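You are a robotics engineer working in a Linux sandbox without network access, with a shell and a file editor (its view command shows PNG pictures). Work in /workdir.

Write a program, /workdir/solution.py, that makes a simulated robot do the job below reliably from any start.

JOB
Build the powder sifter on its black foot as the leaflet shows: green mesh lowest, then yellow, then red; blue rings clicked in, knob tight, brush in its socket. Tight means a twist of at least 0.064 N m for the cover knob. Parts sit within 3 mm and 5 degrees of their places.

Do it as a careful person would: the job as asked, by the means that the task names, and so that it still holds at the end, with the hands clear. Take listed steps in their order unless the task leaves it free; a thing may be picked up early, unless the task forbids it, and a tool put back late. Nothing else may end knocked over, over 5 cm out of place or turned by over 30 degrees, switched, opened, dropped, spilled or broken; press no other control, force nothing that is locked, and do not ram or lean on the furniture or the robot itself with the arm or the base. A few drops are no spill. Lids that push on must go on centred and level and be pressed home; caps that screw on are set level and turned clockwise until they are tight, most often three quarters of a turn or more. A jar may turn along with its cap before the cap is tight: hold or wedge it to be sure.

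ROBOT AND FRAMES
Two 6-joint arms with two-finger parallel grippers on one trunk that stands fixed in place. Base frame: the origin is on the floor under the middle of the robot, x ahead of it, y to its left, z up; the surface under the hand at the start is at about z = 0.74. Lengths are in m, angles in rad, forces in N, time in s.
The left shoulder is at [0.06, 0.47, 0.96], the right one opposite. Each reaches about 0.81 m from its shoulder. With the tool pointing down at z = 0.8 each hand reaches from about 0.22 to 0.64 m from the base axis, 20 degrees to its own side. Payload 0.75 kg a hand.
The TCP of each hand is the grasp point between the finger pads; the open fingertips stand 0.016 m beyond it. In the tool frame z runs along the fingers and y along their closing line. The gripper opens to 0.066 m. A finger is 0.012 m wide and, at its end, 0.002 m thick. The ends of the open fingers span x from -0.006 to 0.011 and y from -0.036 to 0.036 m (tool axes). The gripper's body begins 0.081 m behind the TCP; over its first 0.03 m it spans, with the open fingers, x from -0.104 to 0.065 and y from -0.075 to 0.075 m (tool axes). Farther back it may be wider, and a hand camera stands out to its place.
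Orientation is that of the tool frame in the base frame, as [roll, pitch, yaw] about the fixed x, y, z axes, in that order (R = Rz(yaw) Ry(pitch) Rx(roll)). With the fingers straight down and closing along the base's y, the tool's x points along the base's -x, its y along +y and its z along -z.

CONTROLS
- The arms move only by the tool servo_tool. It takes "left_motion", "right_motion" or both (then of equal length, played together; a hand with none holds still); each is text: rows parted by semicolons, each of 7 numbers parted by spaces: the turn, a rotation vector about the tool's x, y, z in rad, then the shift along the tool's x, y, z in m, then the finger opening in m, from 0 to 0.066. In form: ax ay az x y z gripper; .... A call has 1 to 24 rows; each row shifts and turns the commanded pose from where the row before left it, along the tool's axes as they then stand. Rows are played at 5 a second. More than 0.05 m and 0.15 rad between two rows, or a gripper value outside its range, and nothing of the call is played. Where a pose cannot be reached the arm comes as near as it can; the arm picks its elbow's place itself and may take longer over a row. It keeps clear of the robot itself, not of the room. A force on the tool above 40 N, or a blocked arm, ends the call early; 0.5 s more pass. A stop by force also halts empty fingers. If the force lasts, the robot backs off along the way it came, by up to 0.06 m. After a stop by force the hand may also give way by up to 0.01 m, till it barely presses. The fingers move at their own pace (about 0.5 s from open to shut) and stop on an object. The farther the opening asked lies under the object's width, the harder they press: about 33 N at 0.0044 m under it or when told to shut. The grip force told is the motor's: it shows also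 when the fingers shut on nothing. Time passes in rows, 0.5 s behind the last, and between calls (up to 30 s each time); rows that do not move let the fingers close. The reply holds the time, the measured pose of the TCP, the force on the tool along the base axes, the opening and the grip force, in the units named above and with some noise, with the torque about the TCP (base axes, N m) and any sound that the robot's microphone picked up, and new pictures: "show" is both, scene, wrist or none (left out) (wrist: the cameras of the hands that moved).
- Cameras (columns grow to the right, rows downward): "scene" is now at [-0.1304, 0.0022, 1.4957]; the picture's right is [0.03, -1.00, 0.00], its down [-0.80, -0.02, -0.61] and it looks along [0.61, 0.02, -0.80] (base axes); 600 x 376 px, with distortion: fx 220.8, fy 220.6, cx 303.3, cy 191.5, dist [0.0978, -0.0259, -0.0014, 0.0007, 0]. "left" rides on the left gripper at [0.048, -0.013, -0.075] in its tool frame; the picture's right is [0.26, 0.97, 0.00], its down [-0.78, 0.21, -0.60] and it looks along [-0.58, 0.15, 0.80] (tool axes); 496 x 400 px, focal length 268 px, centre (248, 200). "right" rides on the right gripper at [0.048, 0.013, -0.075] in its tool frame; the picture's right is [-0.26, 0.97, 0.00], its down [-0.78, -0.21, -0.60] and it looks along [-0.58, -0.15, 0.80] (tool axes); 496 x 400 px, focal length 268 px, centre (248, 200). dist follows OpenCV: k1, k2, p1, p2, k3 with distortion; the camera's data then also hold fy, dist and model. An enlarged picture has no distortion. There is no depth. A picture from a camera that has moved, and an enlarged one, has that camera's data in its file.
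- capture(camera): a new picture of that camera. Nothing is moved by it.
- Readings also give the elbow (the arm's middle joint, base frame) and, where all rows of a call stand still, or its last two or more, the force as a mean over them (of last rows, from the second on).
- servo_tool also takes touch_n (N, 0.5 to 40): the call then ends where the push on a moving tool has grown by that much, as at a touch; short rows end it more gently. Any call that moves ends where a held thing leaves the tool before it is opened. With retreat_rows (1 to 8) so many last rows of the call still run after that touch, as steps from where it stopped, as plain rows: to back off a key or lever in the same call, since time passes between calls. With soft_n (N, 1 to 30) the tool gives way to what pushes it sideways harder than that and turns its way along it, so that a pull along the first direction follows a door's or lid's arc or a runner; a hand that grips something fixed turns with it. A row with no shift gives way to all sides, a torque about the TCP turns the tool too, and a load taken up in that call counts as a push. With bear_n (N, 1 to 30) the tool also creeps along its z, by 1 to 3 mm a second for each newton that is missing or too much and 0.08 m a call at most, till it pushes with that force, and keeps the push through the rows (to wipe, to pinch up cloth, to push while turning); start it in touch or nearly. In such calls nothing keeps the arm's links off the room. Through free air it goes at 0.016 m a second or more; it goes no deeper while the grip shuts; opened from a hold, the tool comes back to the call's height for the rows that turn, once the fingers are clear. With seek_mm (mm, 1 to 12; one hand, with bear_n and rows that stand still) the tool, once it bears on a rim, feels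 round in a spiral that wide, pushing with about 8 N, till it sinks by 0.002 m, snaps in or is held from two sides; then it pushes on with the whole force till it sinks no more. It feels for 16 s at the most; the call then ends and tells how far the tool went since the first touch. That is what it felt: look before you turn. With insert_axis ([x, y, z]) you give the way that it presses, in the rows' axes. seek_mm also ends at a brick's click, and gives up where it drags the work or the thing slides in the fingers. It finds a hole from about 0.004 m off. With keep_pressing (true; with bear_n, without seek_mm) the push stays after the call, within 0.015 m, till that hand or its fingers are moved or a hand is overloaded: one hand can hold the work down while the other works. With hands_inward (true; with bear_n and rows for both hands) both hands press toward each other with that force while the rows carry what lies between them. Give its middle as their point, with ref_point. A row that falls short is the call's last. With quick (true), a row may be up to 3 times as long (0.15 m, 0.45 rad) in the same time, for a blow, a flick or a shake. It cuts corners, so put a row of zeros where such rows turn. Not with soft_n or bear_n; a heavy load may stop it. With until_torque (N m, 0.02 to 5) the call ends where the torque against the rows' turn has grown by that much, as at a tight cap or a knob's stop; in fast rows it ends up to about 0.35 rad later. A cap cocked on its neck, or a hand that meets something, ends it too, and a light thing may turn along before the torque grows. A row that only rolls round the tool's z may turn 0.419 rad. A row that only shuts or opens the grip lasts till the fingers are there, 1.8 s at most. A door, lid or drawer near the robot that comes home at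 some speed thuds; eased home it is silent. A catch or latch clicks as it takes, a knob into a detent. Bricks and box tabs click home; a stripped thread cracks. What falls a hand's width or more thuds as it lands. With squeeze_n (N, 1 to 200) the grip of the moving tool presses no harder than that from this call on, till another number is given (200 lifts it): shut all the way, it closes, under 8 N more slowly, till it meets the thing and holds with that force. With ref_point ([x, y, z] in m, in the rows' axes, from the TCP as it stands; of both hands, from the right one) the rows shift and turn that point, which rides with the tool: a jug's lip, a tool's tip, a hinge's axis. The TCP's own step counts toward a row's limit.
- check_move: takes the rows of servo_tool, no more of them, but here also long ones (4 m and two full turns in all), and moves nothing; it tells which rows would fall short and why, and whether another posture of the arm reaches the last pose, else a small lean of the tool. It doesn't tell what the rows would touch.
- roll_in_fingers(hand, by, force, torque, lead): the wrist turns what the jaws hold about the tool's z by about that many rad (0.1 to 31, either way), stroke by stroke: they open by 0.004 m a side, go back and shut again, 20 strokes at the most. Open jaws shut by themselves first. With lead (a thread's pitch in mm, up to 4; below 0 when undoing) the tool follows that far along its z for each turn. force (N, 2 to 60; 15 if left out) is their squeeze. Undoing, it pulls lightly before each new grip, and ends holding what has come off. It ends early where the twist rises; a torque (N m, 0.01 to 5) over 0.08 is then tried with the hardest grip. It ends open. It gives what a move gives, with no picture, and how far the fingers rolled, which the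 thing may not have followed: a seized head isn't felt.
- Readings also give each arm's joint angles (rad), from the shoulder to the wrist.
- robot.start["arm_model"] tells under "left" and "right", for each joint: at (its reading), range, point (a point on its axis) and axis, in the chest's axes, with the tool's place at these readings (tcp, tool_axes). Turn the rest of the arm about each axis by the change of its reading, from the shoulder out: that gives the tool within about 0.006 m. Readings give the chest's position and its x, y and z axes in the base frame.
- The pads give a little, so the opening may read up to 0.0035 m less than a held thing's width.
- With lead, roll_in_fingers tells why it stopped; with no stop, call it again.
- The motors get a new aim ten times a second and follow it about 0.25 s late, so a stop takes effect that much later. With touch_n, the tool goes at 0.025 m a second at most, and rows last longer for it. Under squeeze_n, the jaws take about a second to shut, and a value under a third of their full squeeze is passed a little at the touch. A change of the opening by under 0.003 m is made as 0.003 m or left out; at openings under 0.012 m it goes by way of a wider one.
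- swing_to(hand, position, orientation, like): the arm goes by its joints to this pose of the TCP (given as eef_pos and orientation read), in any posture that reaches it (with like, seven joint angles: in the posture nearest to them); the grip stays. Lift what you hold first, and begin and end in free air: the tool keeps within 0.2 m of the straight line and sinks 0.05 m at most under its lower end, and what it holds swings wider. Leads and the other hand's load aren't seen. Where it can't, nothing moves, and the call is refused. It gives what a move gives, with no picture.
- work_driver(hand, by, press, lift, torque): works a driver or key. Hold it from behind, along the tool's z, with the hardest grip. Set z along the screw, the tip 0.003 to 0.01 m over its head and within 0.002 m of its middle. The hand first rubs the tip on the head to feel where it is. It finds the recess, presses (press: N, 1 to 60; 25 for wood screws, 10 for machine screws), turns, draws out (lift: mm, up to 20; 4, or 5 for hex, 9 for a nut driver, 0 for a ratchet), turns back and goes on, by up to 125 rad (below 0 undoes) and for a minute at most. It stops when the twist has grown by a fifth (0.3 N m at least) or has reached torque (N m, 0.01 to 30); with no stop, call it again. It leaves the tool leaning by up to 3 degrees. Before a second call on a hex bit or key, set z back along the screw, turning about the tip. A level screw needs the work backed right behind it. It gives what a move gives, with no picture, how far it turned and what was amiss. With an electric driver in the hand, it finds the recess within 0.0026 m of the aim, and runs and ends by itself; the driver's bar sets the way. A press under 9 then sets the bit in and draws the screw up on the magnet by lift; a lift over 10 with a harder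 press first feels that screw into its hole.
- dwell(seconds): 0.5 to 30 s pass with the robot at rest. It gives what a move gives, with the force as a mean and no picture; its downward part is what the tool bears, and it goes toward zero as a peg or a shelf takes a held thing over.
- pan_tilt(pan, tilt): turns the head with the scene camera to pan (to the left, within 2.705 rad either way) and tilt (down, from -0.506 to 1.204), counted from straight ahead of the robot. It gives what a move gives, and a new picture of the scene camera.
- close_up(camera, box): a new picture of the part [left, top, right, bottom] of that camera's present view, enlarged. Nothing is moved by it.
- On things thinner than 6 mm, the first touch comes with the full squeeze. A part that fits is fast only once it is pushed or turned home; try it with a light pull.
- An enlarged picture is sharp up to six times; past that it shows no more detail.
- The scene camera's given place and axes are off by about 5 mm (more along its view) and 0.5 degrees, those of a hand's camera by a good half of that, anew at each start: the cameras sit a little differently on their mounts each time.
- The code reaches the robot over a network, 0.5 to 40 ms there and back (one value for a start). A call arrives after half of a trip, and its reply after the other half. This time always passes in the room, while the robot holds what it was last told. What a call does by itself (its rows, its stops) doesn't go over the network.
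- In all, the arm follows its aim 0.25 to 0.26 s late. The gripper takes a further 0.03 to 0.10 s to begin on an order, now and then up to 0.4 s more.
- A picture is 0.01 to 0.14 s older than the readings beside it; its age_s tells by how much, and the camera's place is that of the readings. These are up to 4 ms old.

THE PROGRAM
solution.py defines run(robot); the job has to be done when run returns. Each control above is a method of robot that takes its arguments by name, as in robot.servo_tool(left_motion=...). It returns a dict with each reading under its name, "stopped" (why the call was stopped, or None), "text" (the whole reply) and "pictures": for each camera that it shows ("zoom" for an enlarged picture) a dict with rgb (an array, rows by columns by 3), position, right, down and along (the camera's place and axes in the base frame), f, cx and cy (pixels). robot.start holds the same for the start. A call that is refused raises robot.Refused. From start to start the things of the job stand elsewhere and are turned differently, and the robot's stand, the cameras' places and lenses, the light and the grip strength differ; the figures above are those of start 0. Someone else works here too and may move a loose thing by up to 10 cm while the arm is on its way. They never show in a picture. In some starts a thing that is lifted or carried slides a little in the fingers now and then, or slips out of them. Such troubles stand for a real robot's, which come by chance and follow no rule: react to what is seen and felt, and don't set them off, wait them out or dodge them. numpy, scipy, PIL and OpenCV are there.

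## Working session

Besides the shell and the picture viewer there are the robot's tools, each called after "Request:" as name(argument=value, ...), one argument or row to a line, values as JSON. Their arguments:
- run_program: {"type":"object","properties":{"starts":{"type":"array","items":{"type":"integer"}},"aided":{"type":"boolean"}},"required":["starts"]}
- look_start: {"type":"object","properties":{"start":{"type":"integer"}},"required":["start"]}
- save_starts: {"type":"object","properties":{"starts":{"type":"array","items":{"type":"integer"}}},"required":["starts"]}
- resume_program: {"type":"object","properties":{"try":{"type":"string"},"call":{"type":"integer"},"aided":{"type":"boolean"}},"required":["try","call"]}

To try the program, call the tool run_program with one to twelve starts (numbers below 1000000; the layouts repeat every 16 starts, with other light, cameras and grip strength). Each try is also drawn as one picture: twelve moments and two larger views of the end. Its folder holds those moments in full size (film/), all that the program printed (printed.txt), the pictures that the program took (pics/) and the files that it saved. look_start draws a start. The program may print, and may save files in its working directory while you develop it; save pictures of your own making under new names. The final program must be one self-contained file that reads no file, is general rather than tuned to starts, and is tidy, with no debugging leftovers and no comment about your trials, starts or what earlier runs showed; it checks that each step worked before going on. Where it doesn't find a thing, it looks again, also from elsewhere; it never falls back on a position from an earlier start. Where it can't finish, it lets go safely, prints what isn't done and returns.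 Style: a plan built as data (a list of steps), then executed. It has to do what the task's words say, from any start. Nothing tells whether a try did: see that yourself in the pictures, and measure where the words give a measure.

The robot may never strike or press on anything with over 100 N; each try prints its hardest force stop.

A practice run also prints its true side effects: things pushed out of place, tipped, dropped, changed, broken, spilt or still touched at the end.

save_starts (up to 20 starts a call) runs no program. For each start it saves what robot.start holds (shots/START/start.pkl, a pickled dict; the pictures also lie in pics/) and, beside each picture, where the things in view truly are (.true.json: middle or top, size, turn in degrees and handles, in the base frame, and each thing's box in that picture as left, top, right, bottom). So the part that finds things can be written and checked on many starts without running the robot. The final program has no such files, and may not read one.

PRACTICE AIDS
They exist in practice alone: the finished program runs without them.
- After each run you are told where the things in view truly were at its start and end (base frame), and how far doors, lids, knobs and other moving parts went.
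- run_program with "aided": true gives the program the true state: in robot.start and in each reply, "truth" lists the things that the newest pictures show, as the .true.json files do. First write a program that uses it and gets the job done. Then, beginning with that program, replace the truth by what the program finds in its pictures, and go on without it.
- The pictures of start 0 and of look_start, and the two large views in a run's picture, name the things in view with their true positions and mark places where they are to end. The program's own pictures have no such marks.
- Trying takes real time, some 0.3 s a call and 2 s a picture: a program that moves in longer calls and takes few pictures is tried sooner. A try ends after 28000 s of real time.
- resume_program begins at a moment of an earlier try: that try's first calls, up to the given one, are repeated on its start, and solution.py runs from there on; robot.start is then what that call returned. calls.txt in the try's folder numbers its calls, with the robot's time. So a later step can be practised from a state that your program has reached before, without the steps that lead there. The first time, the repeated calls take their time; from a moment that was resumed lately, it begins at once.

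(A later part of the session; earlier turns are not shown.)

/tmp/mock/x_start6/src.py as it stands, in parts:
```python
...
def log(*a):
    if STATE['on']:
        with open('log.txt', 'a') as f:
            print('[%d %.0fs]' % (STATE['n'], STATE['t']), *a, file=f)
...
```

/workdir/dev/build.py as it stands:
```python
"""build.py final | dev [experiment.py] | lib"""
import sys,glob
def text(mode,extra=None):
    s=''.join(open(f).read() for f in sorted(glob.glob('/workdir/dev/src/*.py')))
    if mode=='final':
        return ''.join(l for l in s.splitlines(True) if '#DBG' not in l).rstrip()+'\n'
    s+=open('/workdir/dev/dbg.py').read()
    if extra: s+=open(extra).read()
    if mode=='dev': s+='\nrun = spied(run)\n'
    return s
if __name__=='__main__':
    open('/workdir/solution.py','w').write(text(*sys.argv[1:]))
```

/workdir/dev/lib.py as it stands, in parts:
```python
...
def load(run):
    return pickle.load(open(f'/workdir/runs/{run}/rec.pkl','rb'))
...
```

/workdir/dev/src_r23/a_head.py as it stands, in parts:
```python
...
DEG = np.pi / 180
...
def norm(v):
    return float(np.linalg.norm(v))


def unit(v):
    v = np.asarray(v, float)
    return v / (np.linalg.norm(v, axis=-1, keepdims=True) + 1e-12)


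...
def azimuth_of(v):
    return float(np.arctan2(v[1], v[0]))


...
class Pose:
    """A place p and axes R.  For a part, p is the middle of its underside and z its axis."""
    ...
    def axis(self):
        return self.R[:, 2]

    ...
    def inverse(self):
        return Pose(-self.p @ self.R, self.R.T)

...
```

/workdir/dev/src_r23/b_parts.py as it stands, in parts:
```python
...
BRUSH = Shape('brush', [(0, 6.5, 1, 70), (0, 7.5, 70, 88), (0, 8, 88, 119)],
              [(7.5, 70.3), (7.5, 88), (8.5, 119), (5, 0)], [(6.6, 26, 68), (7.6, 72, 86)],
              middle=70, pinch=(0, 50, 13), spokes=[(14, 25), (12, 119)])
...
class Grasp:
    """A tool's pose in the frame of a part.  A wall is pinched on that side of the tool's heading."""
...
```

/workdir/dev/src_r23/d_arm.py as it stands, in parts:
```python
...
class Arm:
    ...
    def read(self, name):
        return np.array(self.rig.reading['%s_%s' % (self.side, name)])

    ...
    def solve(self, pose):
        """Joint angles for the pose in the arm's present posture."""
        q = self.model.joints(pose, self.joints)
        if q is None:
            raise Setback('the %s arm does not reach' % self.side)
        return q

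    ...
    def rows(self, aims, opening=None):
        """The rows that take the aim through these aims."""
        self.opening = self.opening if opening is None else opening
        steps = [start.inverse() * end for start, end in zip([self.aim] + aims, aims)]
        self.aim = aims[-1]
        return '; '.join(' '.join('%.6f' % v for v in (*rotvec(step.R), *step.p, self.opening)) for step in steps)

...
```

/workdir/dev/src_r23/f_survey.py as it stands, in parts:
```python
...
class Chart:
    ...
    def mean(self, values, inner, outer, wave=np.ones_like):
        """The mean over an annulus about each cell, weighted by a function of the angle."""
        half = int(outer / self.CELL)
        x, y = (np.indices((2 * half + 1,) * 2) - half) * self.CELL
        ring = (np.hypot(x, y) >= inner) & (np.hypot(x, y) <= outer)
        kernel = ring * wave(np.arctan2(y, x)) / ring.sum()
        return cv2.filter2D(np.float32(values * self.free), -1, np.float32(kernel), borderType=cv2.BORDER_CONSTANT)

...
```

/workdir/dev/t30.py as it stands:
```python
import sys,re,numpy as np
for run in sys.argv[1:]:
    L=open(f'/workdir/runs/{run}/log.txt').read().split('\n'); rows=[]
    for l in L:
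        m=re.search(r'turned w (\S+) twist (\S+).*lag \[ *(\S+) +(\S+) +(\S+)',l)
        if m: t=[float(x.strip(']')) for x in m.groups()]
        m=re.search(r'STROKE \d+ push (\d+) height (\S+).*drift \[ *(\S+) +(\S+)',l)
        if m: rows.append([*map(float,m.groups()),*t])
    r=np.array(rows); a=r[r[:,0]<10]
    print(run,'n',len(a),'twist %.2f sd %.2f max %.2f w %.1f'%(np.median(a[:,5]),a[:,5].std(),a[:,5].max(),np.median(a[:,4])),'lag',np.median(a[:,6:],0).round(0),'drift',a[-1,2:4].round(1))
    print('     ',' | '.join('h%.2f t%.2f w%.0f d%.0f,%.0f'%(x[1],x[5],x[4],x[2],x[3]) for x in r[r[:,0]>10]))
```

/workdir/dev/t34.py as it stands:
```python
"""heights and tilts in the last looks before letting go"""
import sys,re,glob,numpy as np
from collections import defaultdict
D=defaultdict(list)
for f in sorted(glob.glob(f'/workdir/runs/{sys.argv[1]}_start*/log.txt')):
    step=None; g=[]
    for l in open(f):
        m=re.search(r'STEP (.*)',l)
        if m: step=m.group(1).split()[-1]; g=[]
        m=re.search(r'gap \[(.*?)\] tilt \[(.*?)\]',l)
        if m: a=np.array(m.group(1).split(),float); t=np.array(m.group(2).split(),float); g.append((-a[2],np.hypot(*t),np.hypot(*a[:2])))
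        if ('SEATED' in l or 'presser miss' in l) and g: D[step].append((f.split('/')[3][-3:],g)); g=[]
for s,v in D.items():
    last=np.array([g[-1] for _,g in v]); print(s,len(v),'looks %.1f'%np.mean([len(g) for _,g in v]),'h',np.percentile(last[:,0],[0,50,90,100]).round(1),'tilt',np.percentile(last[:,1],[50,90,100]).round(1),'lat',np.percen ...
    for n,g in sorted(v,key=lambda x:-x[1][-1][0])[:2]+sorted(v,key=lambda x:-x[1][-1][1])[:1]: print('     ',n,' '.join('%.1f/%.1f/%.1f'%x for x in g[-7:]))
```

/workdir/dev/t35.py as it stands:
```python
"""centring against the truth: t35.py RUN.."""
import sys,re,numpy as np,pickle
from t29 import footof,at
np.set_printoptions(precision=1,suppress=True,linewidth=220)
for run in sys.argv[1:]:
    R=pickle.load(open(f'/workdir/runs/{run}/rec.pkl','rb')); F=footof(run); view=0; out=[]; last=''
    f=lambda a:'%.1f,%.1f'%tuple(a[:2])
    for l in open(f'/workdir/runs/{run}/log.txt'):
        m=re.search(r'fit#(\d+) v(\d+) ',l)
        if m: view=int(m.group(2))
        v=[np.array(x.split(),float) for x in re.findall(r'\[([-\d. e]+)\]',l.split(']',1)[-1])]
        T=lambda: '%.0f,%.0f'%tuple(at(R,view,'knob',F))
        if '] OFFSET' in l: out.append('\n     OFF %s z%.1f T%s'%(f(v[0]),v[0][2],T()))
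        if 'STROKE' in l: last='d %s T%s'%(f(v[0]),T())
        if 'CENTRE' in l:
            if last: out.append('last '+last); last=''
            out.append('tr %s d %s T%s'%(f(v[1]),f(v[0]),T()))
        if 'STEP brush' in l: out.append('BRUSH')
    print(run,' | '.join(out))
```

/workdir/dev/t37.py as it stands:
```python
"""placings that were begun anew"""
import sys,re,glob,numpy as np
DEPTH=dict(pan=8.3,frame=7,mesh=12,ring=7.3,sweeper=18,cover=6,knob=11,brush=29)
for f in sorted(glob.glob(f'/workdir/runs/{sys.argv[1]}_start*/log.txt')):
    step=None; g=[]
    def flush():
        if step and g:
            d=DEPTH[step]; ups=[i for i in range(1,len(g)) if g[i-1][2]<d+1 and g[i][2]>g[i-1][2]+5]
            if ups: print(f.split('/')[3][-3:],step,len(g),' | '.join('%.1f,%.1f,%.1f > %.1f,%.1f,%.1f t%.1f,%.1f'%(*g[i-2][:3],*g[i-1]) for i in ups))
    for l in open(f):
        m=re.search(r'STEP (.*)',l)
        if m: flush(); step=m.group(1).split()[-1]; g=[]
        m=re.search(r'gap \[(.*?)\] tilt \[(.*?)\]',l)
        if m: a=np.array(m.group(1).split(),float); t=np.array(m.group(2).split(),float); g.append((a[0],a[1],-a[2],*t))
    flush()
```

View /workdir/pics/m.png

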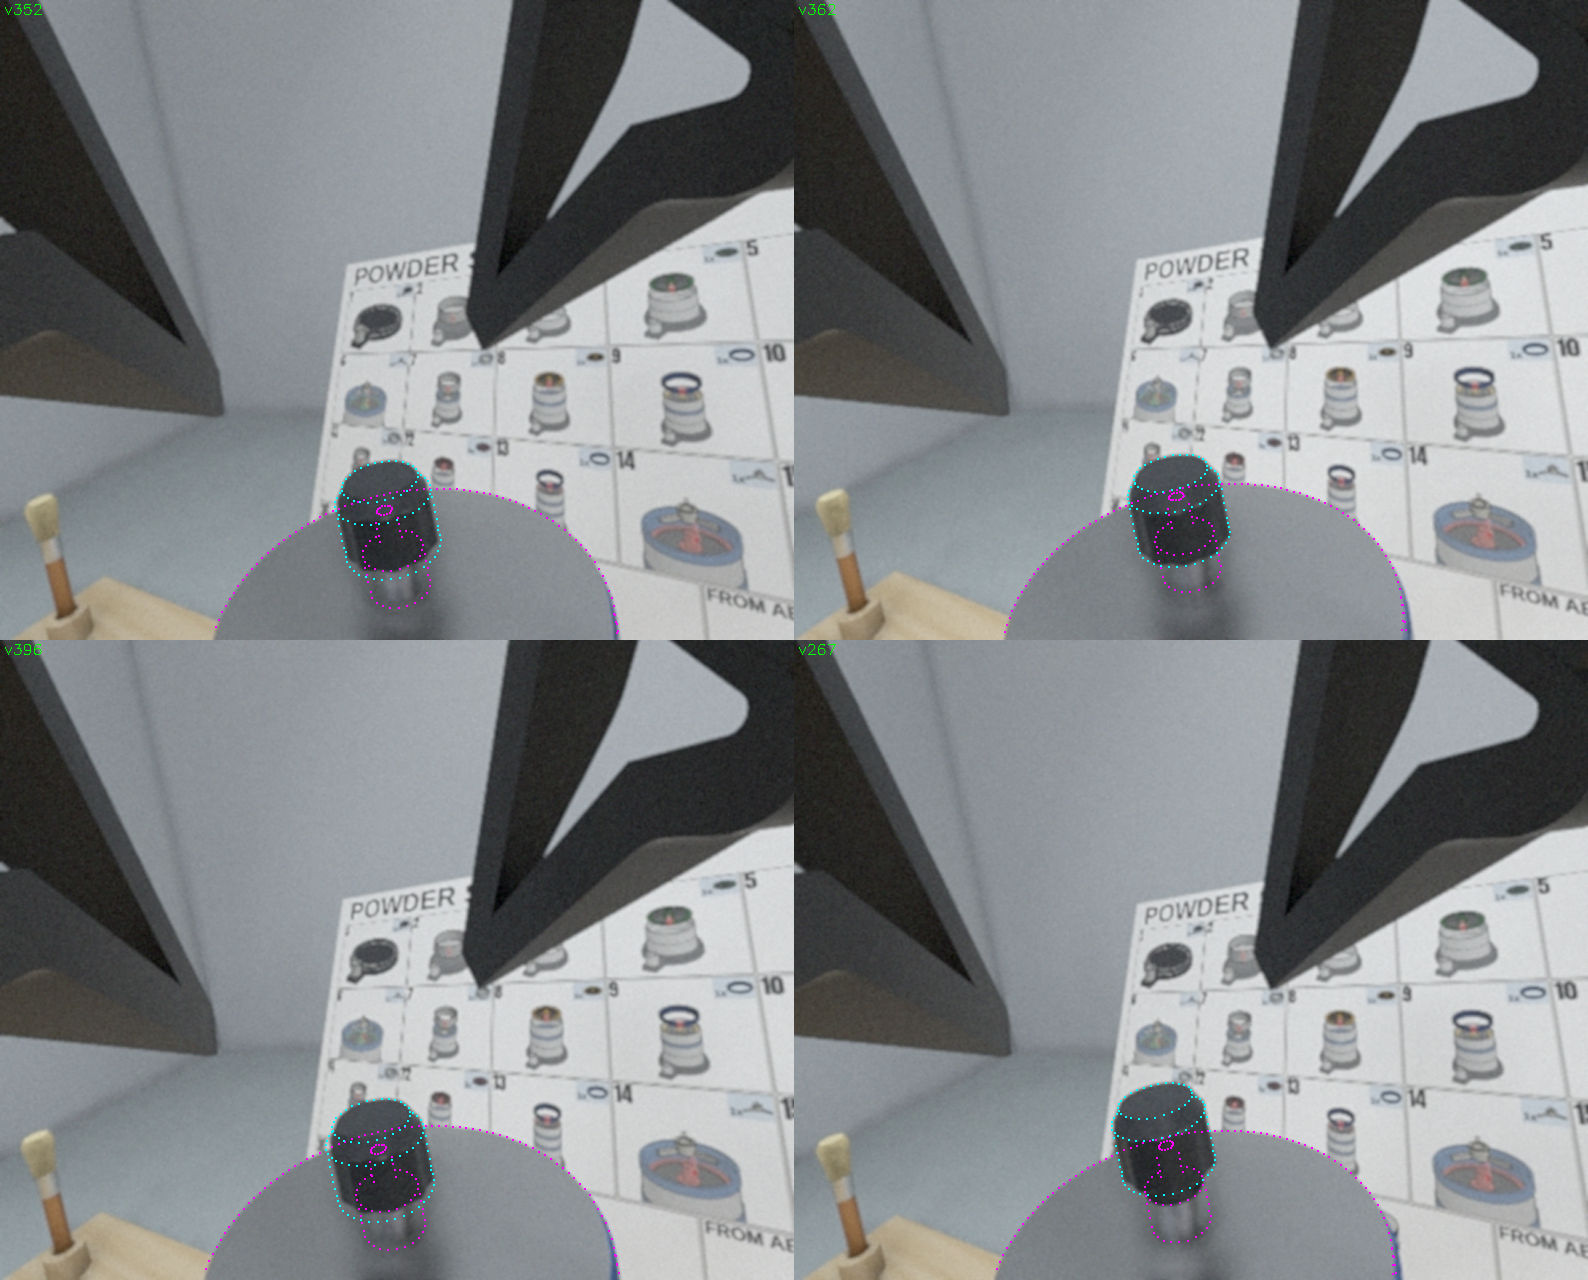

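```bash
cd /workdir/dev; R=$(for s in 400 401 402 405 406 408 409 410 411 412 414 415; do echo 023_start$s; done); python t35.py $R 2>&1 | cut -c1-170 | head -90; for r in $R; do python t30.py $r 2>&1 | cut -c1-230; done
```

```text
023_start400 
     OFF -0.7,0.0 z1.7 T-1,0 | last d -1.1,-0.6 T-2,0 | tr 0.6,0.3 d -0.1,-0.1 T-1,0 | 
     OFF -0.9,0.2 z-1.2 T-1,0 | BRUSH
023_start401 
     OFF -4.6,2.2 z1.9 T-4,2 | last d -0.6,0.6 T0,2 | tr 0.3,-0.3 d 0.4,-0.2 T1,1 | 
     OFF 1.2,0.0 z-0.9 T1,1 | BRUSH
023_start402 
     OFF -3.2,-2.0 z1.7 T-4,-1 | last d -0.3,2.2 T-1,3 | tr 0.2,-1.1 d 1.3,-0.8 T1,0 | tr -0.9,-0.5 d 0.3,-0.3 T-1,1 | 
     OFF -1.2,0.7 z-1.1 T-1,1 | BRUSH
023_start405 
     OFF -0.5,-0.9 z1.8 T-1,-1 | last d 0.4,0.4 T1,1 | tr -0.2,-0.2 d -1.4,0.3 T-1,1 | tr 0.9,-0.5 d -0.7,1.9 T0,2 | tr 1.3,-1.6 d -0.7,1.2 T-1,2 | tr 1.8,-2.3 d -0.6,-0.
     OFF 0.8,0.4 z-1.2 T1,0 | BRUSH
023_start406 
     OFF -5.4,1.0 z1.9 T-6,1 | last d 0.4,1.1 T-0,1 | tr -0.2,-0.5 d -0.4,-0.6 T-1,-1 | tr 0.1,-0.0 d -0.8,-0.8 T-1,-1 | tr 0.5,0.5 d 0.3,0.2 T-0,0 | 
     OFF 0.2,0.5 z-1.2 T-0,0 | BRUSH
023_start408 
     OFF -2.2,2.9 z2.1 T-2,3 | 
     OFF 1.8,-0.3 z-3.5 T2,0 | 
     OFF 1.5,1.2 z-3.7 T1,2 | 
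     OFF 1.4,1.1 z-3.7 T1,2 | last d 0.8,1.5 T-0,2 | tr -0.4,-0.7 d 0.3,-1.6 T-0,-1 | tr -0.6,0.5 d -1.2,0.6 T-2,1 | tr 0.2,0.1 d -1.3,-0.1 T-2,0 | tr 0.9,0.2 d -0.1,-0.8
     OFF -1.8,1.0 z-0.9 T-2,1 | 
     OFF -1.9,1.0 z-3.9 T-2,1 | 
     OFF -1.9,0.9 z-3.8 T-2,1 | 
     OFF -2.1,1.0 z-3.8 T-2,1 | 
     OFF -1.9,1.0 z-3.8 T-2,1
023_start409 
     OFF -3.9,3.6 z1.8 T-5,4 | last d 2.1,-0.7 T1,0 | tr -1.0,0.4 d -0.1,-0.3 T-2,0 | 
     OFF -1.4,-0.1 z-1.3 T-2,0 | BRUSH
023_start410 
     OFF -3.4,2.1 z1.9 T-4,3 | last d 2.2,-0.8 T2,0 | tr -1.1,0.4 d -0.3,0.9 T-1,2 | tr -0.9,-0.3 d -0.6,0.3 T-1,2 | 
     OFF -1.0,1.0 z-1.1 T-1,2 | BRUSH
023_start411 
     OFF -3.5,2.3 z1.9 T-4,2 | last d 0.5,0.3 T0,1 | tr -0.3,-0.2 d -0.3,-0.4 T-1,0 | 
     OFF -0.6,-0.1 z-1.1 T-1,0 | BRUSH
023_start412 
     OFF -1.9,-0.5 z1.8 T-3,0 | last d 1.5,2.6 T0,3 | tr -0.8,-1.3 d -0.2,0.9 T-1,1 | tr -0.6,-2.0 d -0.0,-1.2 T-1,-1 | tr -0.6,-1.3 d 0.3,-0.5 T-1,0 | 
     OFF -0.3,-0.4 z-1.3 T-1,0 | BRUSH
023_start414 
     OFF -1.3,3.7 z1.8 T-2,3 | last d 1.6,-0.5 T1,0 | tr -0.8,0.2 d 1.2,0.4 T1,1 | tr -1.8,-0.1 d 0.1,1.6 T0,2 | tr -1.8,-1.0 d 0.2,-0.0 T0,0 | 
     OFF -0.6,-0.2 z-1.1 T0,0 | BRUSH
023_start415 
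     OFF -1.9,4.0 z1.7 T-2,5 | last d -2.2,-0.1 T-3,0 | tr 1.1,0.0 d 0.7,0.3 T0,1 | tr 0.5,-0.2 d 0.6,0.2 T0,0 | 
     OFF 0.2,0.7 z-1.1 T0,0 | BRUSH
023_start400 n 18 twist 0.09 sd 0.03 max 0.15 w 24.5 lag [-1. -0. -1.] drift [-0.3  0.1]
      h-0.04 t0.20 w23 d-0,0 | h-0.03 t0.26 w23 d-1,-1
023_start401 n 26 twist 0.12 sd 0.03 max 0.20 w 24.4 lag [-1. -1. -3.] drift [1.4 0.4]
      h0.19 t0.28 w25 d1,0 | h0.20 t0.31 w23 d-1,1
023_start402 n 25 twist 0.12 sd 0.04 max 0.21 w 24.4 lag [ 0. -1. -2.] drift [ 0.1 -0.9]
      h0.34 t0.06 w23 d1,-1 | h0.20 t0.26 w23 d1,1 | h0.21 t0.26 w25 d-0,2
023_start405 n 18 twist 0.10 sd 0.02 max 0.14 w 24.2 lag [-0. -0. -1.] drift [0.4 0.7]
      h0.05 t0.09 w23 d1,-0 | h0.05 t0.26 w23 d0,-0 | h0.05 t0.27 w23 d0,0
023_start406 n 21 twist 0.12 sd 0.02 max 0.16 w 24.6 lag [-1. -1. -1.] drift [-0.5  0.6]
      h0.09 t0.28 w23 d-1,1 | h0.10 t0.28 w23 d0,1
023_start408 n 40 twist 0.11 sd 0.03 max 0.17 w 24.3 lag [-2. -1. -1.] drift [ 1.3 -0.2]
      h0.14 t0.25 w24 d-1,-1 | h0.18 t0.30 w23 d-1,-0 | h0.15 t0.28 w23 d-0,-2 | h0.11 t0.31 w23 d-0,3 | h0.18 t0.29 w24 d2,1 | h0.16 t0.26 w24 d2,-1 | h0.11 t0.25 w24 d1,1 | h0.10 t0.27 w24 d1,1
023_start409 n 19 twist 0.13 sd 0.04 max 0.25 w 24.1 lag [-1.  0. -2.] drift [ 0.5 -1. ]
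      h0.19 t0.31 w23 d1,1 | h0.21 t0.24 w23 d2,-1
023_start410 n 20 twist 0.12 sd 0.04 max 0.21 w 24.4 lag [-0.  1. -3.] drift [-0.1 -0.2]
      h0.37 t0.09 w23 d0,-1 | h0.15 t0.17 w23 d-0,0 | h0.06 t0.32 w23 d-0,0 | h0.12 t0.33 w23 d2,-1
023_start411 n 18 twist 0.10 sd 0.02 max 0.15 w 24.2 lag [-1.  0. -1.] drift [1.  0.8]
      h0.02 t0.15 w24 d-0,-1 | h-0.11 t0.23 w23 d-2,-1 | h-0.08 t0.25 w23 d1,0
023_start412 n 20 twist 0.10 sd 0.03 max 0.14 w 24.4 lag [-0. -1. -1.] drift [-0.4  0.1]
      h0.28 t0.07 w23 d-1,-1 | h0.06 t0.26 w24 d-1,1 | h0.03 t0.28 w23 d2,3
023_start414 n 20 twist 0.07 sd 0.04 max 0.14 w 24.5 lag [-2.  2. -2.] drift [ 0.2 -0.6]
      h0.30 t0.06 w24 d-0,0 | h-0.05 t0.27 w23 d0,1 | h-0.02 t0.28 w24 d2,-0
023_start415 n 25 twist 0.14 sd 0.03 max 0.20 w 24.2 lag [-1. -0. -2.] drift [ 0.8 -0.3]
      h0.26 t0.20 w23 d-0,-1 | h0.18 t0.37 w23 d-1,-2 | h0.19 t0.28 w23 d-2,-0
```

```bash
cd /workdir/dev; python t37.py 023 2>&1 | cut -c1-200 | head -50; python t34.py 023 2>&1 | cut -c1-220 | head -30
```

```text
401 mesh 10 0.0,-0.4,15.5 > -1.0,0.5,9.5 t0.1,0.6
401 sweeper 10 0.4,-0.1,22.1 > 0.2,0.9,16.1 t-0.0,0.4
401 mesh 8 -0.9,-1.0,18.3 > 1.1,0.9,12.8 t0.5,0.3
402 frame 9 -1.6,-1.7,22.7 > 1.7,1.3,7.2 t0.4,0.3
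402 frame 11 0.4,0.1,7.3 > -0.7,0.1,5.4 t0.3,-0.2
402 frame 10 -0.5,0.0,11.6 > -0.9,0.3,5.8 t-0.3,0.5
402 ring 10 0.1,-0.5,10.1 > -0.4,-0.2,6.0 t-0.1,0.2
405 pan 9 1.3,-0.4,4.4 > 0.7,-0.6,3.4 t3.5,-2.5
405 mesh 18 -0.2,-0.2,16.6 > -1.8,-0.2,11.2 t-1.3,-0.9 | 0.5,-0.2,15.9 > -0.9,-0.8,11.5 t-0.8,-0.5
406 ring 8 0.0,0.0,9.3 > -1.8,-0.4,6.1 t-0.4,0.1
408 cover 8 0.7,-0.9,13.2 > 1.0,-0.8,6.8 t0.3,-0.6
409 pan 6 2.1,4.3,22.8 > 0.6,-1.9,8.2 t-0.0,-0.3
409 sweeper 10 1.2,-0.5,21.6 > -0.1,-0.9,16.0 t-0.4,-0.4
409 mesh 13 0.4,-0.7,15.4 > 0.0,-2.2,10.7 t-0.4,-0.6
410 ring 27 -0.6,0.0,5.3 > -1.2,-0.5,5.0 t-0.7,-0.2 | -0.4,-1.2,5.5 > -1.1,-1.4,5.3 t-0.8,-0.6 | 0.3,1.0,5.4 > -0.4,0.5,5.0 t-0.7,0.1
410 frame 7 -1.7,0.8,22.1 > 1.2,-1.2,6.6 t0.4,-0.5
410 sweeper 11 0.1,-0.5,22.2 > 0.4,-0.8,16.0 t-1.0,-0.4
411 ring 16 0.1,-1.2,5.3 > 0.2,-1.3,3.9 t2.9,0.6 | -0.6,0.6,5.7 > -1.1,0.1,2.9 t3.0,2.0
411 sweeper 14 1.0,-0.6,20.1 > 0.6,-1.3,14.3 t-0.2,-0.9 | -0.9,0.2,22.6 > -1.5,-0.4,16.7 t-0.9,-1.6
411 mesh 13 0.6,0.1,14.3 > -1.0,-0.1,9.0 t-0.3,-0.4
411 ring 22 -1.7,-0.4,20.9 > 2.3,-0.6,8.1 t0.7,0.1 | -0.4,-0.1,5.9 > 0.0,-0.1,4.9 t3.5,1.3 | 0.3,-0.5,10.2 > -0.6,-1.2,6.5 t0.2,0.3 | 0.4,0.7,11.9 > 0.6,-0.5,6.3 t1.9,0.2
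412 pan 8 -3.0,1.5,23.6 > 1.7,-1.0,8.6 t0.5,-0.6
412 sweeper 12 2.6,5.6,32.0 > 0.9,0.6,17.8 t0.5,-0.0 | 0.5,-0.4,21.0 > 0.4,1.3,16.4 t-0.2,0.4
412 knob 7 -0.9,-1.1,14.2 > 0.5,1.9,11.5 t0.4,0.3
412 brush 16 -0.3,1.5,24.6 > -0.7,1.0,22.3 t0.1,-0.1
414 mesh 9 -0.1,0.4,16.9 > -1.7,1.8,11.3 t-0.6,0.2
414 mesh 10 0.5,0.3,14.9 > 0.0,-0.2,9.1 t0.0,0.0
414 sweeper 10 0.9,-0.8,21.1 > 0.4,-1.5,16.8 t-0.1,-0.2 | -2.9,0.3,52.6 > 1.5,0.3,17.3 t1.1,0.7
415 mesh 11 -0.5,-1.2,15.4 > -0.1,-3.7,9.9 t0.0,-1.8
415 sweeper 10 0.6,0.2,22.4 > -0.5,-1.1,16.1 t-0.9,0.7
415 mesh 11 0.4,-0.7,16.5 > -0.4,-1.8,10.8 t0.2,-0.2
415 brush 22 -2.1,1.3,36.7 > 2.7,-2.4,27.7 t4.5,-1.1 | -2.1,1.4,37.5 > 2.0,-2.0,27.9 t2.5,-1.6 | -2.5,1.5,35.8 > 1.2,-1.1,29.6 t3.3,-1.5
pan 12 looks 5.4 h [-0.1  2.   2.8  4.6] tilt [0.4 1.  1.8] lat [1.  1.2 1.3]
      406 43.8/2.8/7.0 22.2/0.4/2.5 8.9/0.6/2.2 13.6/0.0/1.1 5.5/0.3/1.3 4.6/1.8/0.9
      409 59.8/8.1/8.2 22.8/1.0/4.8 8.2/0.3/2.0 13.6/0.2/1.1 3.3/0.1/0.7 2.8/0.3/1.2
      406 43.8/2.8/7.0 22.2/0.4/2.5 8.9/0.6/2.2 13.6/0.0/1.1 5.5/0.3/1.3 4.6/1.8/0.9
frame 36 looks 5.6 h [-0.4  1.6  2.5  2.7] tilt [0.3 0.6 0.9] lat [0.8 1.4 2. ]
      410 43.5/2.2/3.4 19.2/0.5/2.7 13.2/0.2/2.2 12.1/0.4/0.8 2.7/0.4/0.6
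      410 41.3/2.4/3.8 19.5/0.7/3.6 9.7/0.3/0.5 3.9/0.2/1.0 2.5/0.2/0.9
      408 39.5/3.7/10.8 20.2/0.2/0.8 11.9/0.3/0.7 3.3/0.8/1.7 1.5/0.9/2.0
mesh 36 looks 7.7 h [-1.1  1.1  2.5  8.6] tilt [0.2 0.4 0.9] lat [1.  1.6 2.1]
      410 49.7/2.4/8.2 24.1/0.3/2.9 14.8/0.1/0.3 8.6/0.1/1.5
      401 15.5/0.5/0.4 9.5/0.6/1.1 17.6/0.3/3.5 51.8/2.6/6.5 16.4/0.1/0.4 6.1/0.4/1.6 2.8/0.1/1.7
      406 25.9/0.9/4.2 14.7/0.4/1.7 16.6/0.1/2.0 16.1/0.3/1.2 19.0/0.2/0.7 9.0/0.2/1.2 0.7/0.9/1.2
ring 36 looks 6.9 h [0.8 2.8 3.7 4.6] tilt [0.2 0.6 0.8] lat [0.7 1.  1.7]
      410 5.0/0.7/0.6 40.6/5.3/1.2 22.4/0.5/3.1 9.2/0.3/1.3 12.8/0.1/0.3 4.6/0.2/0.6 4.6/0.4/1.0
      412 45.7/2.2/4.5 22.7/0.8/3.1 9.5/0.3/0.6 3.8/0.3/0.7
      401 37.4/6.6/10.0 17.9/0.5/2.5 14.6/0.4/1.5 12.3/0.8/0.7 2.1/0.8/0.6
sweeper 36 looks 6.6 h [4.  6.7 7.6 8.1] tilt [0.6 1.5 2.3] lat [0.9 1.4 2.5]
      401 56.4/4.1/2.8 27.3/0.7/3.5 26.9/0.7/2.9 24.8/0.8/0.2 14.3/1.0/0.7 8.1/1.0/1.1
      402 55.2/3.2/5.2 32.5/2.0/3.9 21.4/1.4/0.1 10.4/1.2/1.0 7.9/1.9/0.5
      410 30.6/0.8/1.3 49.6/1.9/1.1 40.6/2.1/0.8 29.6/1.9/1.6 20.3/2.1/2.0 9.8/2.4/1.1 6.1/2.3/0.9
cover 12 looks 4.6 h [0.8 1.9 2.6 2.8] tilt [0.2 0.4 0.8] lat [0.7 1.3 1.5]
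      408 16.7/0.4/3.9 13.2/0.4/1.1 6.8/0.7/1.3 13.1/0.5/1.5 10.1/0.7/1.0 3.0/0.8/1.5 2.8/0.8/1.5
      412 42.1/3.5/5.4 20.5/0.9/4.3 9.9/0.1/0.1 2.6/0.2/0.3
      408 16.7/0.4/3.9 13.2/0.4/1.1 6.8/0.7/1.3 13.1/0.5/1.5 10.1/0.7/1.0 3.0/0.8/1.5 2.8/0.8/1.5
knob 12 looks 5.7 h [5.5 6.  6.6 6.8] tilt [0.4 0.7 1.3] lat [0.5 1.5 1.9]
      406 46.5/0.9/2.6 25.2/0.5/3.9 17.8/0.3/1.2 13.6/0.2/0.7 6.8/0.5/0.8
      410 50.3/3.1/9.5 24.7/0.9/3.3 16.8/0.4/0.7 6.6/0.7/0.5
      411 17.1/0.4/0.1 10.0/1.7/4.7 10.1/1.9/5.1 10.1/1.9/5.0 10.1/1.9/4.9 10.0/2.0/4.6 6.0/1.3/1.0
brush 11 looks 9.3 h [3.6 5.4 7.2 7.7] tilt [1.7 2.6 5.2] lat [1.5 2.3 2.9]
      411 70.9/4.6/1.5 42.5/1.3/2.5 33.1/0.6/0.8 23.5/1.0/0.5 15.5/2.3/1.4 7.7/2.0/1.5
```

```bash
cd /workdir; for s in 405 412 415; do echo == $s; grep -v -e 'fit#' -e ' option ' runs/023_start$s/log.txt | awk '/STEP brush/{f=1} f' | grep -e gap -e 'no sight' -e SETBACK -e SEATED -e plan -e twofold | cut -c1-150; done
```

```text
== 405
[1002 1277s] plan left lean 46 [0.5962 0.2847 0.7546] True
[1026 1304s]    no sight see_twofold the socket is not seen in its place
[1027 1304s]    gap [  0.0916  -0.3469 -68.956 ] tilt [-1.7912 -0.035 ] [-6.4 13.7  0.8] w 12.6
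[1030 1308s]    twofold [ 3.2738 -1.7775  1.6616] [-2.3969  0.9728]
[1030 1308s]    gap [ -0.7103   0.7454 -38.7955] tilt [2.4716 0.0879] [-4.2  8.1  2. ] w 12.6
[1033 1310s]    twofold [2.6888 0.3978 1.3899] [-2.4018  0.2078]
[1033 1310s]    gap [ -0.1808   1.5424 -32.5999] tilt [1.9704 0.147 ] [ 0.2 -1.7  2.8] w 12.6
[1036 1311s]    twofold [1.0572 0.5271 1.7264] [-1.6579 -0.009 ]
[1036 1311s]    gap [  0.8184   1.7792 -37.1257] tilt [1.6492 0.2839] [ 2.3 -2.4 -6.5] w 12.6
[1038 1315s]    no sight see_twofold the socket is out of sight
[1039 1315s]    no sight see_twofold the socket is not seen in its place
[1040 1315s]    gap [ -5.8054   3.2589 -68.7306] tilt [-2.885   1.7591] [-1.3  2.7  2.4] w 12.6
[1043 1319s]    twofold [ 1.7067 -0.2877  1.274 ] [-1.9054  0.4533]
[1043 1319s]    gap [  1.6188   1.0845 -32.6217] tilt [1.7721 0.2594] [ 0.9 -2.   3.9] w 12.6
[1046 1322s]    twofold [ 1.1334 -0.5144  1.1791] [-1.4949  0.5312]
[1046 1322s]    gap [  0.9513  -0.3323 -32.4761] tilt [0.4689 0.2447] [ 0.1 -1.   3.4] w 12.6
[1049 1324s]    twofold [ 2.3193 -0.6537  1.5032] [-1.9823  0.3999]
[1049 1324s]    gap [  0.7328  -0.1393 -23.2704] tilt [0.6881 0.2065] [ 1.4 -2.   3.4] w 12.6
[1052 1326s]    twofold [ 3.4701 -1.4287  1.1939] [-2.3345  0.9561]
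[1052 1326s]    gap [  0.1935  -0.9561 -11.6786] tilt [ 0.9946 -0.4109] [-2.9  6.6  4.4] w 12.6
[1055 1327s]    twofold [ 3.6063 -1.5537  1.2783] [-2.5635  0.8598]
[1055 1327s]    gap [ 0.4436 -0.3008 -7.23  ] tilt [ 1.2812 -0.1937] [ 1.  -1.5  3.5] w 12.6
[1059 1334s] SEATED brush [ 0.4021 -0.7109  2.5446] [-0.0759  0.2043] 0.6267698100422935
== 412
[969 1193s] plan left lean 41 [0.5955 0.3347 0.7562] True
[993 1222s]    no sight see_twofold the socket is not seen in its place
[994 1222s]    gap [ -5.2386  -3.6779 -73.4298] tilt [-2.8599 -7.925 ] [-7.1 11.9  0. ] w 12.7
[997 1225s]    twofold [0.1543 0.3457 2.7855] [-1.7494  2.2554]
[997 1225s]    gap [  1.444    7.1213 -42.7147] tilt [ 2.1041 -0.5008] [ 1.1 -0.6  3.7] w 12.7
[1000 1229s]    twofold [2.1993 0.1604 0.307 ] [-1.9402  1.2838]
[1000 1229s]    gap [ -0.5403   2.3559 -32.4518] tilt [-0.3395  0.7613] [ 0.7 -0.9  3.2] w 12.7
[1003 1232s]    twofold [2.3916 0.1042 1.1946] [-2.1525  1.5925]
[1003 1232s]    gap [  1.7984   1.3809 -32.9432] tilt [0.0787 0.6236] [ 0.7 -0.6  3.2] w 12.7
[1006 1236s]    twofold [3.0778 1.5087 1.1445] [-2.3193  0.5751]
[1006 1236s]    gap [  0.0624  -2.2137 -32.253 ] tilt [0.1902 0.355 ] [-0.3  1.5  3.1] w 12.7
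[1009 1240s]    twofold [3.1225 1.1462 0.8089] [-2.4542  0.7469]
[1009 1240s]    gap [ -0.3884   0.9467 -34.9142] tilt [-0.1195  0.6492] [ 1.1 -0.9  3.6] w 12.7
[1012 1241s]    twofold [2.8322 0.1461 0.7326] [-2.3782  1.1685]
[1012 1241s]    gap [ -0.2648   1.4895 -24.5678] tilt [-0.0286  0.6645] [ 0.4 -0.7  4.3] w 12.7
[1015 1243s]    twofold [1.6647 0.625  0.504 ] [-1.7293  0.7105]
[1015 1243s]    gap [ -0.6989   0.977  -22.3343] tilt [ 0.0659 -0.1056] [-0.7  1.3  8.3] w 12.7
[1018 1245s]    twofold [1.6838 0.9952 1.0421] [-1.5709  0.4246]
[1018 1245s]    gap [  2.0173   0.6379 -31.0025] tilt [ 0.827  -0.1774] [ 1.8 -0.8 -7.3] w 12.7
[1020 1249s]    no sight see_twofold the socket is out of sight
[1021 1249s]    no sight see_twofold the foot is not seen in its place
[1022 1249s]    gap [ -5.612    4.3957 -64.2424] tilt [-2.7194  1.7355] [ 0.9 -1.1  2.9] w 12.7
[1025 1252s]    twofold [2.3789 0.3925 0.7065] [-2.0934  0.9953]
[1025 1252s]    gap [  2.9449   3.0817 -31.8861] tilt [ 2.2032 -0.4771] [-1.1  1.6  2.2] w 12.7
[1028 1256s]    twofold [ 4.916   0.8775 -1.3843] [-0.6379 -0.1442]
[1028 1256s]    gap [  0.3112   1.4046 -35.3954] tilt [-1.093   0.5015] [ 0.  -1.3  3.8] w 12.7
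[1031 1260s]    twofold [ 2.8723 -0.0549  0.5813] [-1.9622  1.2855]
[1031 1260s]    gap [  0.7604  -1.1312 -30.9398] tilt [ 0.7092 -0.1039] [-2.5  4.3  2.1] w 12.7
[1034 1261s]    twofold [2.0553 0.5464 0.7714] [-1.8087  0.9059]
[1034 1261s]    gap [  0.4502  -0.5625 -20.5204] tilt [ 0.3097 -0.0919] [-2.1  3.9  4.1] w 12.7
[1037 1263s]    twofold [0.4826 1.0417 0.8684] [-1.151   0.5102]
[1037 1263s]    gap [  0.0889   0.166  -12.6241] tilt [-0.3177  0.2555] [0.2 1.7 3.5] w 12.7
[1040 1265s]    twofold [0.3176 1.1599 0.6583] [-0.955   0.2857]
[1040 1265s]    gap [-0.3089  0.4354 -6.7858] tilt [-0.6125  0.5393] [-0.9  2.3  4.5] w 12.7
[1044 1271s] SEATED brush [0.6084 1.1771 1.9647] [-1.4862 -1.6848] 0.5779357312751552
== 415
[995 1160s] plan left lean 36 [0.5936 0.3615 0.7543] True
[1019 1188s]    twofold [-1.8421  0.7571  3.3242] [ 0.6175 -1.5571]
[1019 1188s]    gap [ -1.4038  -9.224  -58.5625] tilt [0.0216 3.4515] [-6.9 11.3  0. ] w 12.6
[1022 1192s]    twofold [ 5.3621 -2.3909  3.5926] [-3.5903  0.2609]
[1022 1192s]    gap [  1.7762   2.3426 -41.0867] tilt [ 3.8779 -1.5555] [ 0.1 -2.3  3.5] w 12.6
[1025 1195s]    twofold [ 0.1413 -1.4165  3.5004] [-1.1306 -0.5206]
[1025 1195s]    gap [ -2.5754  -0.2563 -34.3106] tilt [-2.6483  1.1089] [ 1.  -2.3  3.6] w 12.6
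[1028 1199s]    twofold [-2.164  -1.4678  3.7519] [ 0.888  -1.0071]
[1028 1199s]    gap [ -0.8901  -2.2693 -30.541 ] tilt [-2.5834  0.9996] [-4.4  6.7  0.8] w 12.6
[1031 1202s]    twofold [ 3.5719 -1.4335  2.8228] [-1.93   -0.6925]
[1031 1202s]    gap [  1.3554   2.2811 -34.1778] tilt [ 2.0422 -0.0289] [-0.3  1.3  2.1] w 12.6
[1034 1206s]    twofold [-2.6167 -1.5889  3.7192] [ 1.1076 -1.035 ]
[1034 1206s]    gap [ -0.4592   2.2212 -35.6274] tilt [-2.5307  1.1204] [ 1.7 -3.5  3. ] w 12.6
[1037 1209s]    twofold [ 3.3713 -1.8236  3.5206] [-2.7139 -0.0362]
[1037 1209s]    gap [  1.6736  -1.4633 -31.6965] tilt [ 3.4021 -1.4226] [ 1.4 -2.8  4. ] w 12.6
[1040 1213s]    twofold [-2.4943  0.4636  3.7033] [ 1.2043 -2.0003]
[1040 1213s]    gap [ -2.1399   1.2974 -36.7368] tilt [-3.3446  1.3464] [ 1.2 -1.7  3.3] w 12.6
[1043 1217s]    twofold [ 5.9329 -3.1855  3.4886] [-3.9909 -0.1442]
[1043 1217s]    gap [  2.6902  -2.4266 -27.727 ] tilt [ 4.5216 -1.0786] [-2.6  4.1  2.1] w 12.6
[1046 1220s]    twofold [-1.9713 -0.8914  3.2587] [ 0.7223 -1.2348]
[1046 1220s]    gap [ -2.3129   2.0929 -37.1035] tilt [-3.47    1.2735] [ 2.1 -2.5  3.4] w 12.6
[1047 1224s] SETBACK the brush would not line up
[1057 1230s]    twofold [ 4.0477 -1.496   2.471 ] [-3.2475 -0.1398]
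[1057 1230s]    gap [  2.6187   4.4941 -64.0079] tilt [4.3105 2.3025] [-7.7 12.6 -1.5] w 12.6
[1060 1234s]    twofold [ 3.7448 -3.9185  3.3994] [-3.0256  0.8217]
[1060 1234s]    gap [ -2.7057   3.4164 -42.961 ] tilt [-0.6686 -0.0717] [ 0.6 -3.2  3.5] w 12.6
[1063 1238s]    twofold [-2.3231 -0.815   3.2232] [ 0.9422 -1.6936]
[1063 1238s]    gap [ -2.1253   1.3759 -37.4809] tilt [-4.4007  2.0989] [ 0.6 -2.2  3.4] w 12.6
[1066 1241s]    twofold [ 2.1592 -4.1289  3.3215] [-2.432   0.6229]
[1066 1241s]    gap [  1.9675  -1.9881 -27.927 ] tilt [ 2.5235 -1.5815] [-3.7  8.   1.3] w 12.6
[1069 1245s]    twofold [-3.0575 -1.2462  3.2355] [ 1.3163 -1.3807]
[1069 1245s]    gap [ -1.4636   2.4278 -37.725 ] tilt [-3.0106  1.6699] [ 1.7 -2.   3.8] w 12.6
[1072 1249s]    twofold [ 3.1362 -3.0514  3.1327] [-2.914  -0.0183]
[1072 1249s]    gap [  1.4965  -0.8077 -32.9628] tilt [ 3.1431 -1.3047] [ 1.5 -2.9  2.7] w 12.6
[1075 1252s]    twofold [-3.2069 -0.9116  3.2359] [ 1.4075 -1.6824]
[1075 1252s]    gap [ -2.5459   1.531  -35.8481] tilt [-3.5891  1.7968] [-0.6 -1.1  3. ] w 12.6
[1078 1256s]    twofold [ 2.9518 -2.7864  3.2161] [-2.7266 -0.0161]
[1078 1256s]    gap [  1.1759  -1.0901 -29.5965] tilt [ 3.2596 -1.4707] [-1.2  1.1  3. ] w 12.6
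[1081 1259s]    twofold [-1.6156 -1.4337  3.1103] [-0.49   -0.9239]
[1081 1259s]    gap [  0.056    1.6828 -35.774 ] tilt [-1.2499  0.2087] [ 1.6 -1.9  4.3] w 12.6
[1084 1261s]    twofold [ 5.8924 -3.6651  2.2386] [-4.2945 -0.1261]
[1084 1261s]    gap [  1.4032  -2.0512 -21.002 ] tilt [ 2.6124 -0.0455] [-1.3  2.1  2.7] w 12.6
[1087 1263s]    twofold [ 3.0955 -3.0139  3.3181] [-3.3013  0.2013]
[1087 1263s]    gap [  0.3487  -1.0469 -12.2488] tilt [ 1.2381 -0.2877] [-3.2  4.9  3.7] w 12.6
[1090 1264s]    twofold [ 1.6662 -2.502   3.1661] [-2.5259  0.03  ]
[1090 1264s]    gap [-0.3314 -0.5509 -5.4219] tilt [ 0.4526 -0.1769] [-3.6  4.8  3.2] w 12.6
[1094 1270s] SEATED brush [ 0.3569 -2.5664  3.9181] [-0.0335 -0.3214] 0.6153801449043852
[1101 1275s] SEATED brush [0.2536 0.7013 1.8766] [-0.1293 -0.1975] 0.650780084315516
```

```bash
cd /workdir/dev; cat lib.py | head -40; cat > t40.py <<'E'
"""steadiness of near / far / fused brush tilt against the arm's reading"""
from lib import *
import re,glob
num=r'-?\d+\.?\d*(?:e-?\d+)?'
allr=[]
for d in sorted(glob.glob('/workdir/runs/02[23]_start*')):
    run=d.split('/')[-1]; L=open(d+'/log.txt').read().split('STEP brush')
    if len(L)<2: continue
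    rec=load(run); L=L[1].splitlines(); rows=[]
    for i,l in enumerate(L):
        if ' plan ' in l: side=l.split()[3]; lean=float(l.split()[5])*DEG
        if ' twofold ' in l and 'no sight' not in l:
            n=int(l[1:].split()[0]); v=list(map(float,re.findall(num,l.split('twofold')[1]))); g=list(map(float,re.findall(num,L[i+1].split('gap')[1])))
            vs=[w for w in rec['views'] if w['call'] in (n,n-1)]
            if len(vs)<2 or g[2]>-28: continue
            own,wat=vs
            ax=(Pose(*own['arms'][side][0])*Grasp(BRUSH,0,lean,0).tool.inverse()).axis[:2]/DEG
            p=Pose(*own['arms'][side][0]).p
            near=np.array(g[3:5]); far=near+v[3:5]
            s=[unit((p-w['pose'][0])[:2]) for w in (own,wat)]
            A,B=(np.eye(2)-0.96*np.outer(x,x) for x in s)
            fused=near+np.linalg.solve(A+B,B@(far-near))
            rows.append([*(near-ax),*(far-ax),*(fused-ax),*((near+far)/2-ax),*[azimuth_of(x)/DEG for x in s]])
    r=np.array(rows)
    sd=[norm(r[:,k:k+2].std(0)) for k in (0,2,4,6)]; allr.append(sd)
    print(run,side,len(r),'sd near %.2f far %.2f fused %.2f mean %.2f'%tuple(sd),'sights',r[-1,8:].round(),'near-far',(r[:,0:2]-r[:,2:4]).mean(0).round(1),'fused-far',(r[:,4:6]-r[:,2:4]).mean(0).round(1))
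print(np.mean(allr,0),np.max(allr,0))
E
python t40.py
```

```text
import sys; sys.path.insert(0,'/workdir/dev')
import build as _b
exec(compile(_b.text('lib'),'lib_src','exec'))
def load(run):
    return pickle.load(open(f'/workdir/runs/{run}/rec.pkl','rb'))
def getview(run,rec,i):
    d=rec['views'][i]; v=View.__new__(View); v.rgb=cv2.imread(f'/workdir/runs/{run}/v%03d.png'%i)[...,::-1].copy(); v.size=np.array(v.rgb.shape[1::-1])
    v.pose=Pose(*d['pose']); v.f=d['f']; v.centre=d['centre']; v.dist=d['dist']; v.blinds=[(NOTHING.in_fingers(HERE,d['arms'][d['camera']][2]),Pose(*d['tool']))] if 'tool' in d else []; v.camera=d['camera']; v.id=i
    return v
def draw(view,items,k=1,hiders=(),label=None,gamma=1.0):
    im=cv2.resize(view.rgb,None,fx=k,fy=k,interpolation=cv2.INTER_CUBIC)
    if gamma!=1: im=(255*(im/255.)**gamma).astype(np.uint8)
    for j,(shape,pose) in enumerate(items):
        for u in view.project(outline(shape,pose,view,hiders)[0]):
            x,y=int(round((u[0]+.5)*k-.5)),int(round((u[1]+.5)*k-.5))
            im[max(y,0):y+2,max(x,0):x+2]=[(255,0,255),(0,255,255),(255,255,0),(0,255,0)][j%4]
    if getattr(view,'camera','hand')!='scene': im=im[::-1,::-1].copy()
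    if label: cv2.putText(im,label,(4,14),0,0.5,(0,255,0),1)
    return im
def sheet(ims,cols=4,name='m'):
    H=max(i.shape[0] for i in ims);W=max(i.shape[1] for i in ims)
    M=np.zeros((H*((len(ims)+cols-1)//cols),W*min(cols,len(ims)),3),np.uint8)
    for k,i in enumerate(ims): M[k//cols*H:k//cols*H+i.shape[0],k%cols*W:k%cols*W+i.shape[1]]=i
    cv2.imwrite(f'/workdir/pics/{name}.png',M[...,::-1])
022_start299 left 2 sd near 0.28 far 0.16 fused 0.17 mean 0.08 sights [-33.  64.] near-far [ 1.7 -1.2] fused-far [ 0.  -0.1]
022_start300 left 11 sd near 1.96 far 0.33 fused 0.46 mean 0.96 sights [-25.  82.] near-far [-3.2  1.6] fused-far [-0.1  0.1]
022_start301 left 2 sd near 0.08 far 0.53 fused 0.06 mean 0.23 sights [-6. 94.] near-far [2.6 0.3] fused-far [0.1 0.5]
022_start302 left 3 sd near 0.21 far 0.12 fused 0.13 mean 0.12 sights [-8. 96.] near-far [-1.3  0.5] fused-far [-0.1  0.3]
022_start303 left 7 sd near 2.53 far 0.33 fused 0.49 mean 1.35 sights [-20.  99.] near-far [0.9 1.2] fused-far [-0.2  1.4]
022_start305 left 8 sd near 1.99 far 0.51 fused 0.63 mean 1.00 sights [-4. 90.] near-far [0.7 0.7] fused-far [0.  0.7]
022_start306 left 3 sd near 1.29 far 0.25 fused 0.48 mean 0.67 sights [-11.  91.] near-far [ 1.6 -0.1] fused-far [0.1 0.2]
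022_start307 left 9 sd near 1.93 far 0.51 fused 0.48 mean 1.11 sights [-11. 100.] near-far [0.1 0.2] fused-far [-0.   0.2]
022_start312 left 3 sd near 0.41 far 0.24 fused 0.29 mean 0.31 sights [-6. 96.] near-far [-1.1  0.7] fused-far [-0.1  0.6]
022_start313 left 10 sd near 1.88 far 0.52 fused 0.56 mean 1.07 sights [-14.  95.] near-far [0.2 0.4] fused-far [-0.   0.4]
022_start314 left 7 sd near 2.03 far 0.29 fused 0.47 mean 1.07 sights [-9. 96.] near-far [0.1 0.8] fused-far [-0.1  0.8]
022_start320 left 5 sd near 2.63 far 0.55 fused 0.30 mean 1.45 sights [-34.  81.] near-far [ 1.1 -0.4] fused-far [0.1 0.3]
023_start400 left 3 sd near 0.53 far 0.24 fused 0.13 mean 0.33 sights [-39.  80.] near-far [ 2.7 -0.5] fused-far [0.4 1.1]
023_start401 left 4 sd near 1.59 far 0.54 fused 0.69 mean 1.03 sights [-2. 91.] near-far [0.1 0.7] fused-far [-0.   0.7]
023_start402 left 4 sd near 0.42 far 0.34 fused 0.30 mean 0.35 sights [-10.  92.] near-far [ 2.4 -0. ] fused-far [0.1 0.4]
023_start405 left 5 sd near 0.41 far 0.34 fused 0.11 mean 0.28 sights [-27.  78.] near-far [ 2.  -0.4] fused-far [0.2 0.5]
023_start406 left 4 sd near 1.14 far 0.35 fused 0.24 mean 0.50 sights [ -4. 105.] near-far [1.3 0.4] fused-far [-0.1  0.5]
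023_start409 left 3 sd near 0.07 far 0.47 fused 0.22 mean 0.26 sights [-15.  84.] near-far [ 3.7 -0.2] fused-far [0.2 0.5]
023_start410 left 4 sd near 0.68 far 0.44 fused 0.11 mean 0.34 sights [ -7. 104.] near-far [-1.6  0.6] fused-far [-0.2  0.5]
023_start411 left 2 sd near 0.27 far 0.08 fused 0.20 mean 0.16 sights [-35.  64.] near-far [ 1.3 -1. ] fused-far [ 0.  -0.1]
023_start412 left 9 sd near 0.77 far 1.10 fused 0.93 mean 0.85 sights [-27.  81.] near-far [ 1.9 -1. ] fused-far [ 0.1 -0.1]
023_start414 left 4 sd near 1.07 far 0.71 fused 0.34 mean 0.79 sights [-13. 104.] near-far [-0.5  0.3] fused-far [-0.1  0.2]
023_start415 left 17 sd near 2.15 far 0.38 fused 0.42 mean 1.16 sights [-20.  91.] near-far [0.8 0.8] fused-far [0. 1.]
[1.1443 0.4049 0.3562 0.6724] [2.6328 1.0982 0.9279 1.4512]
```

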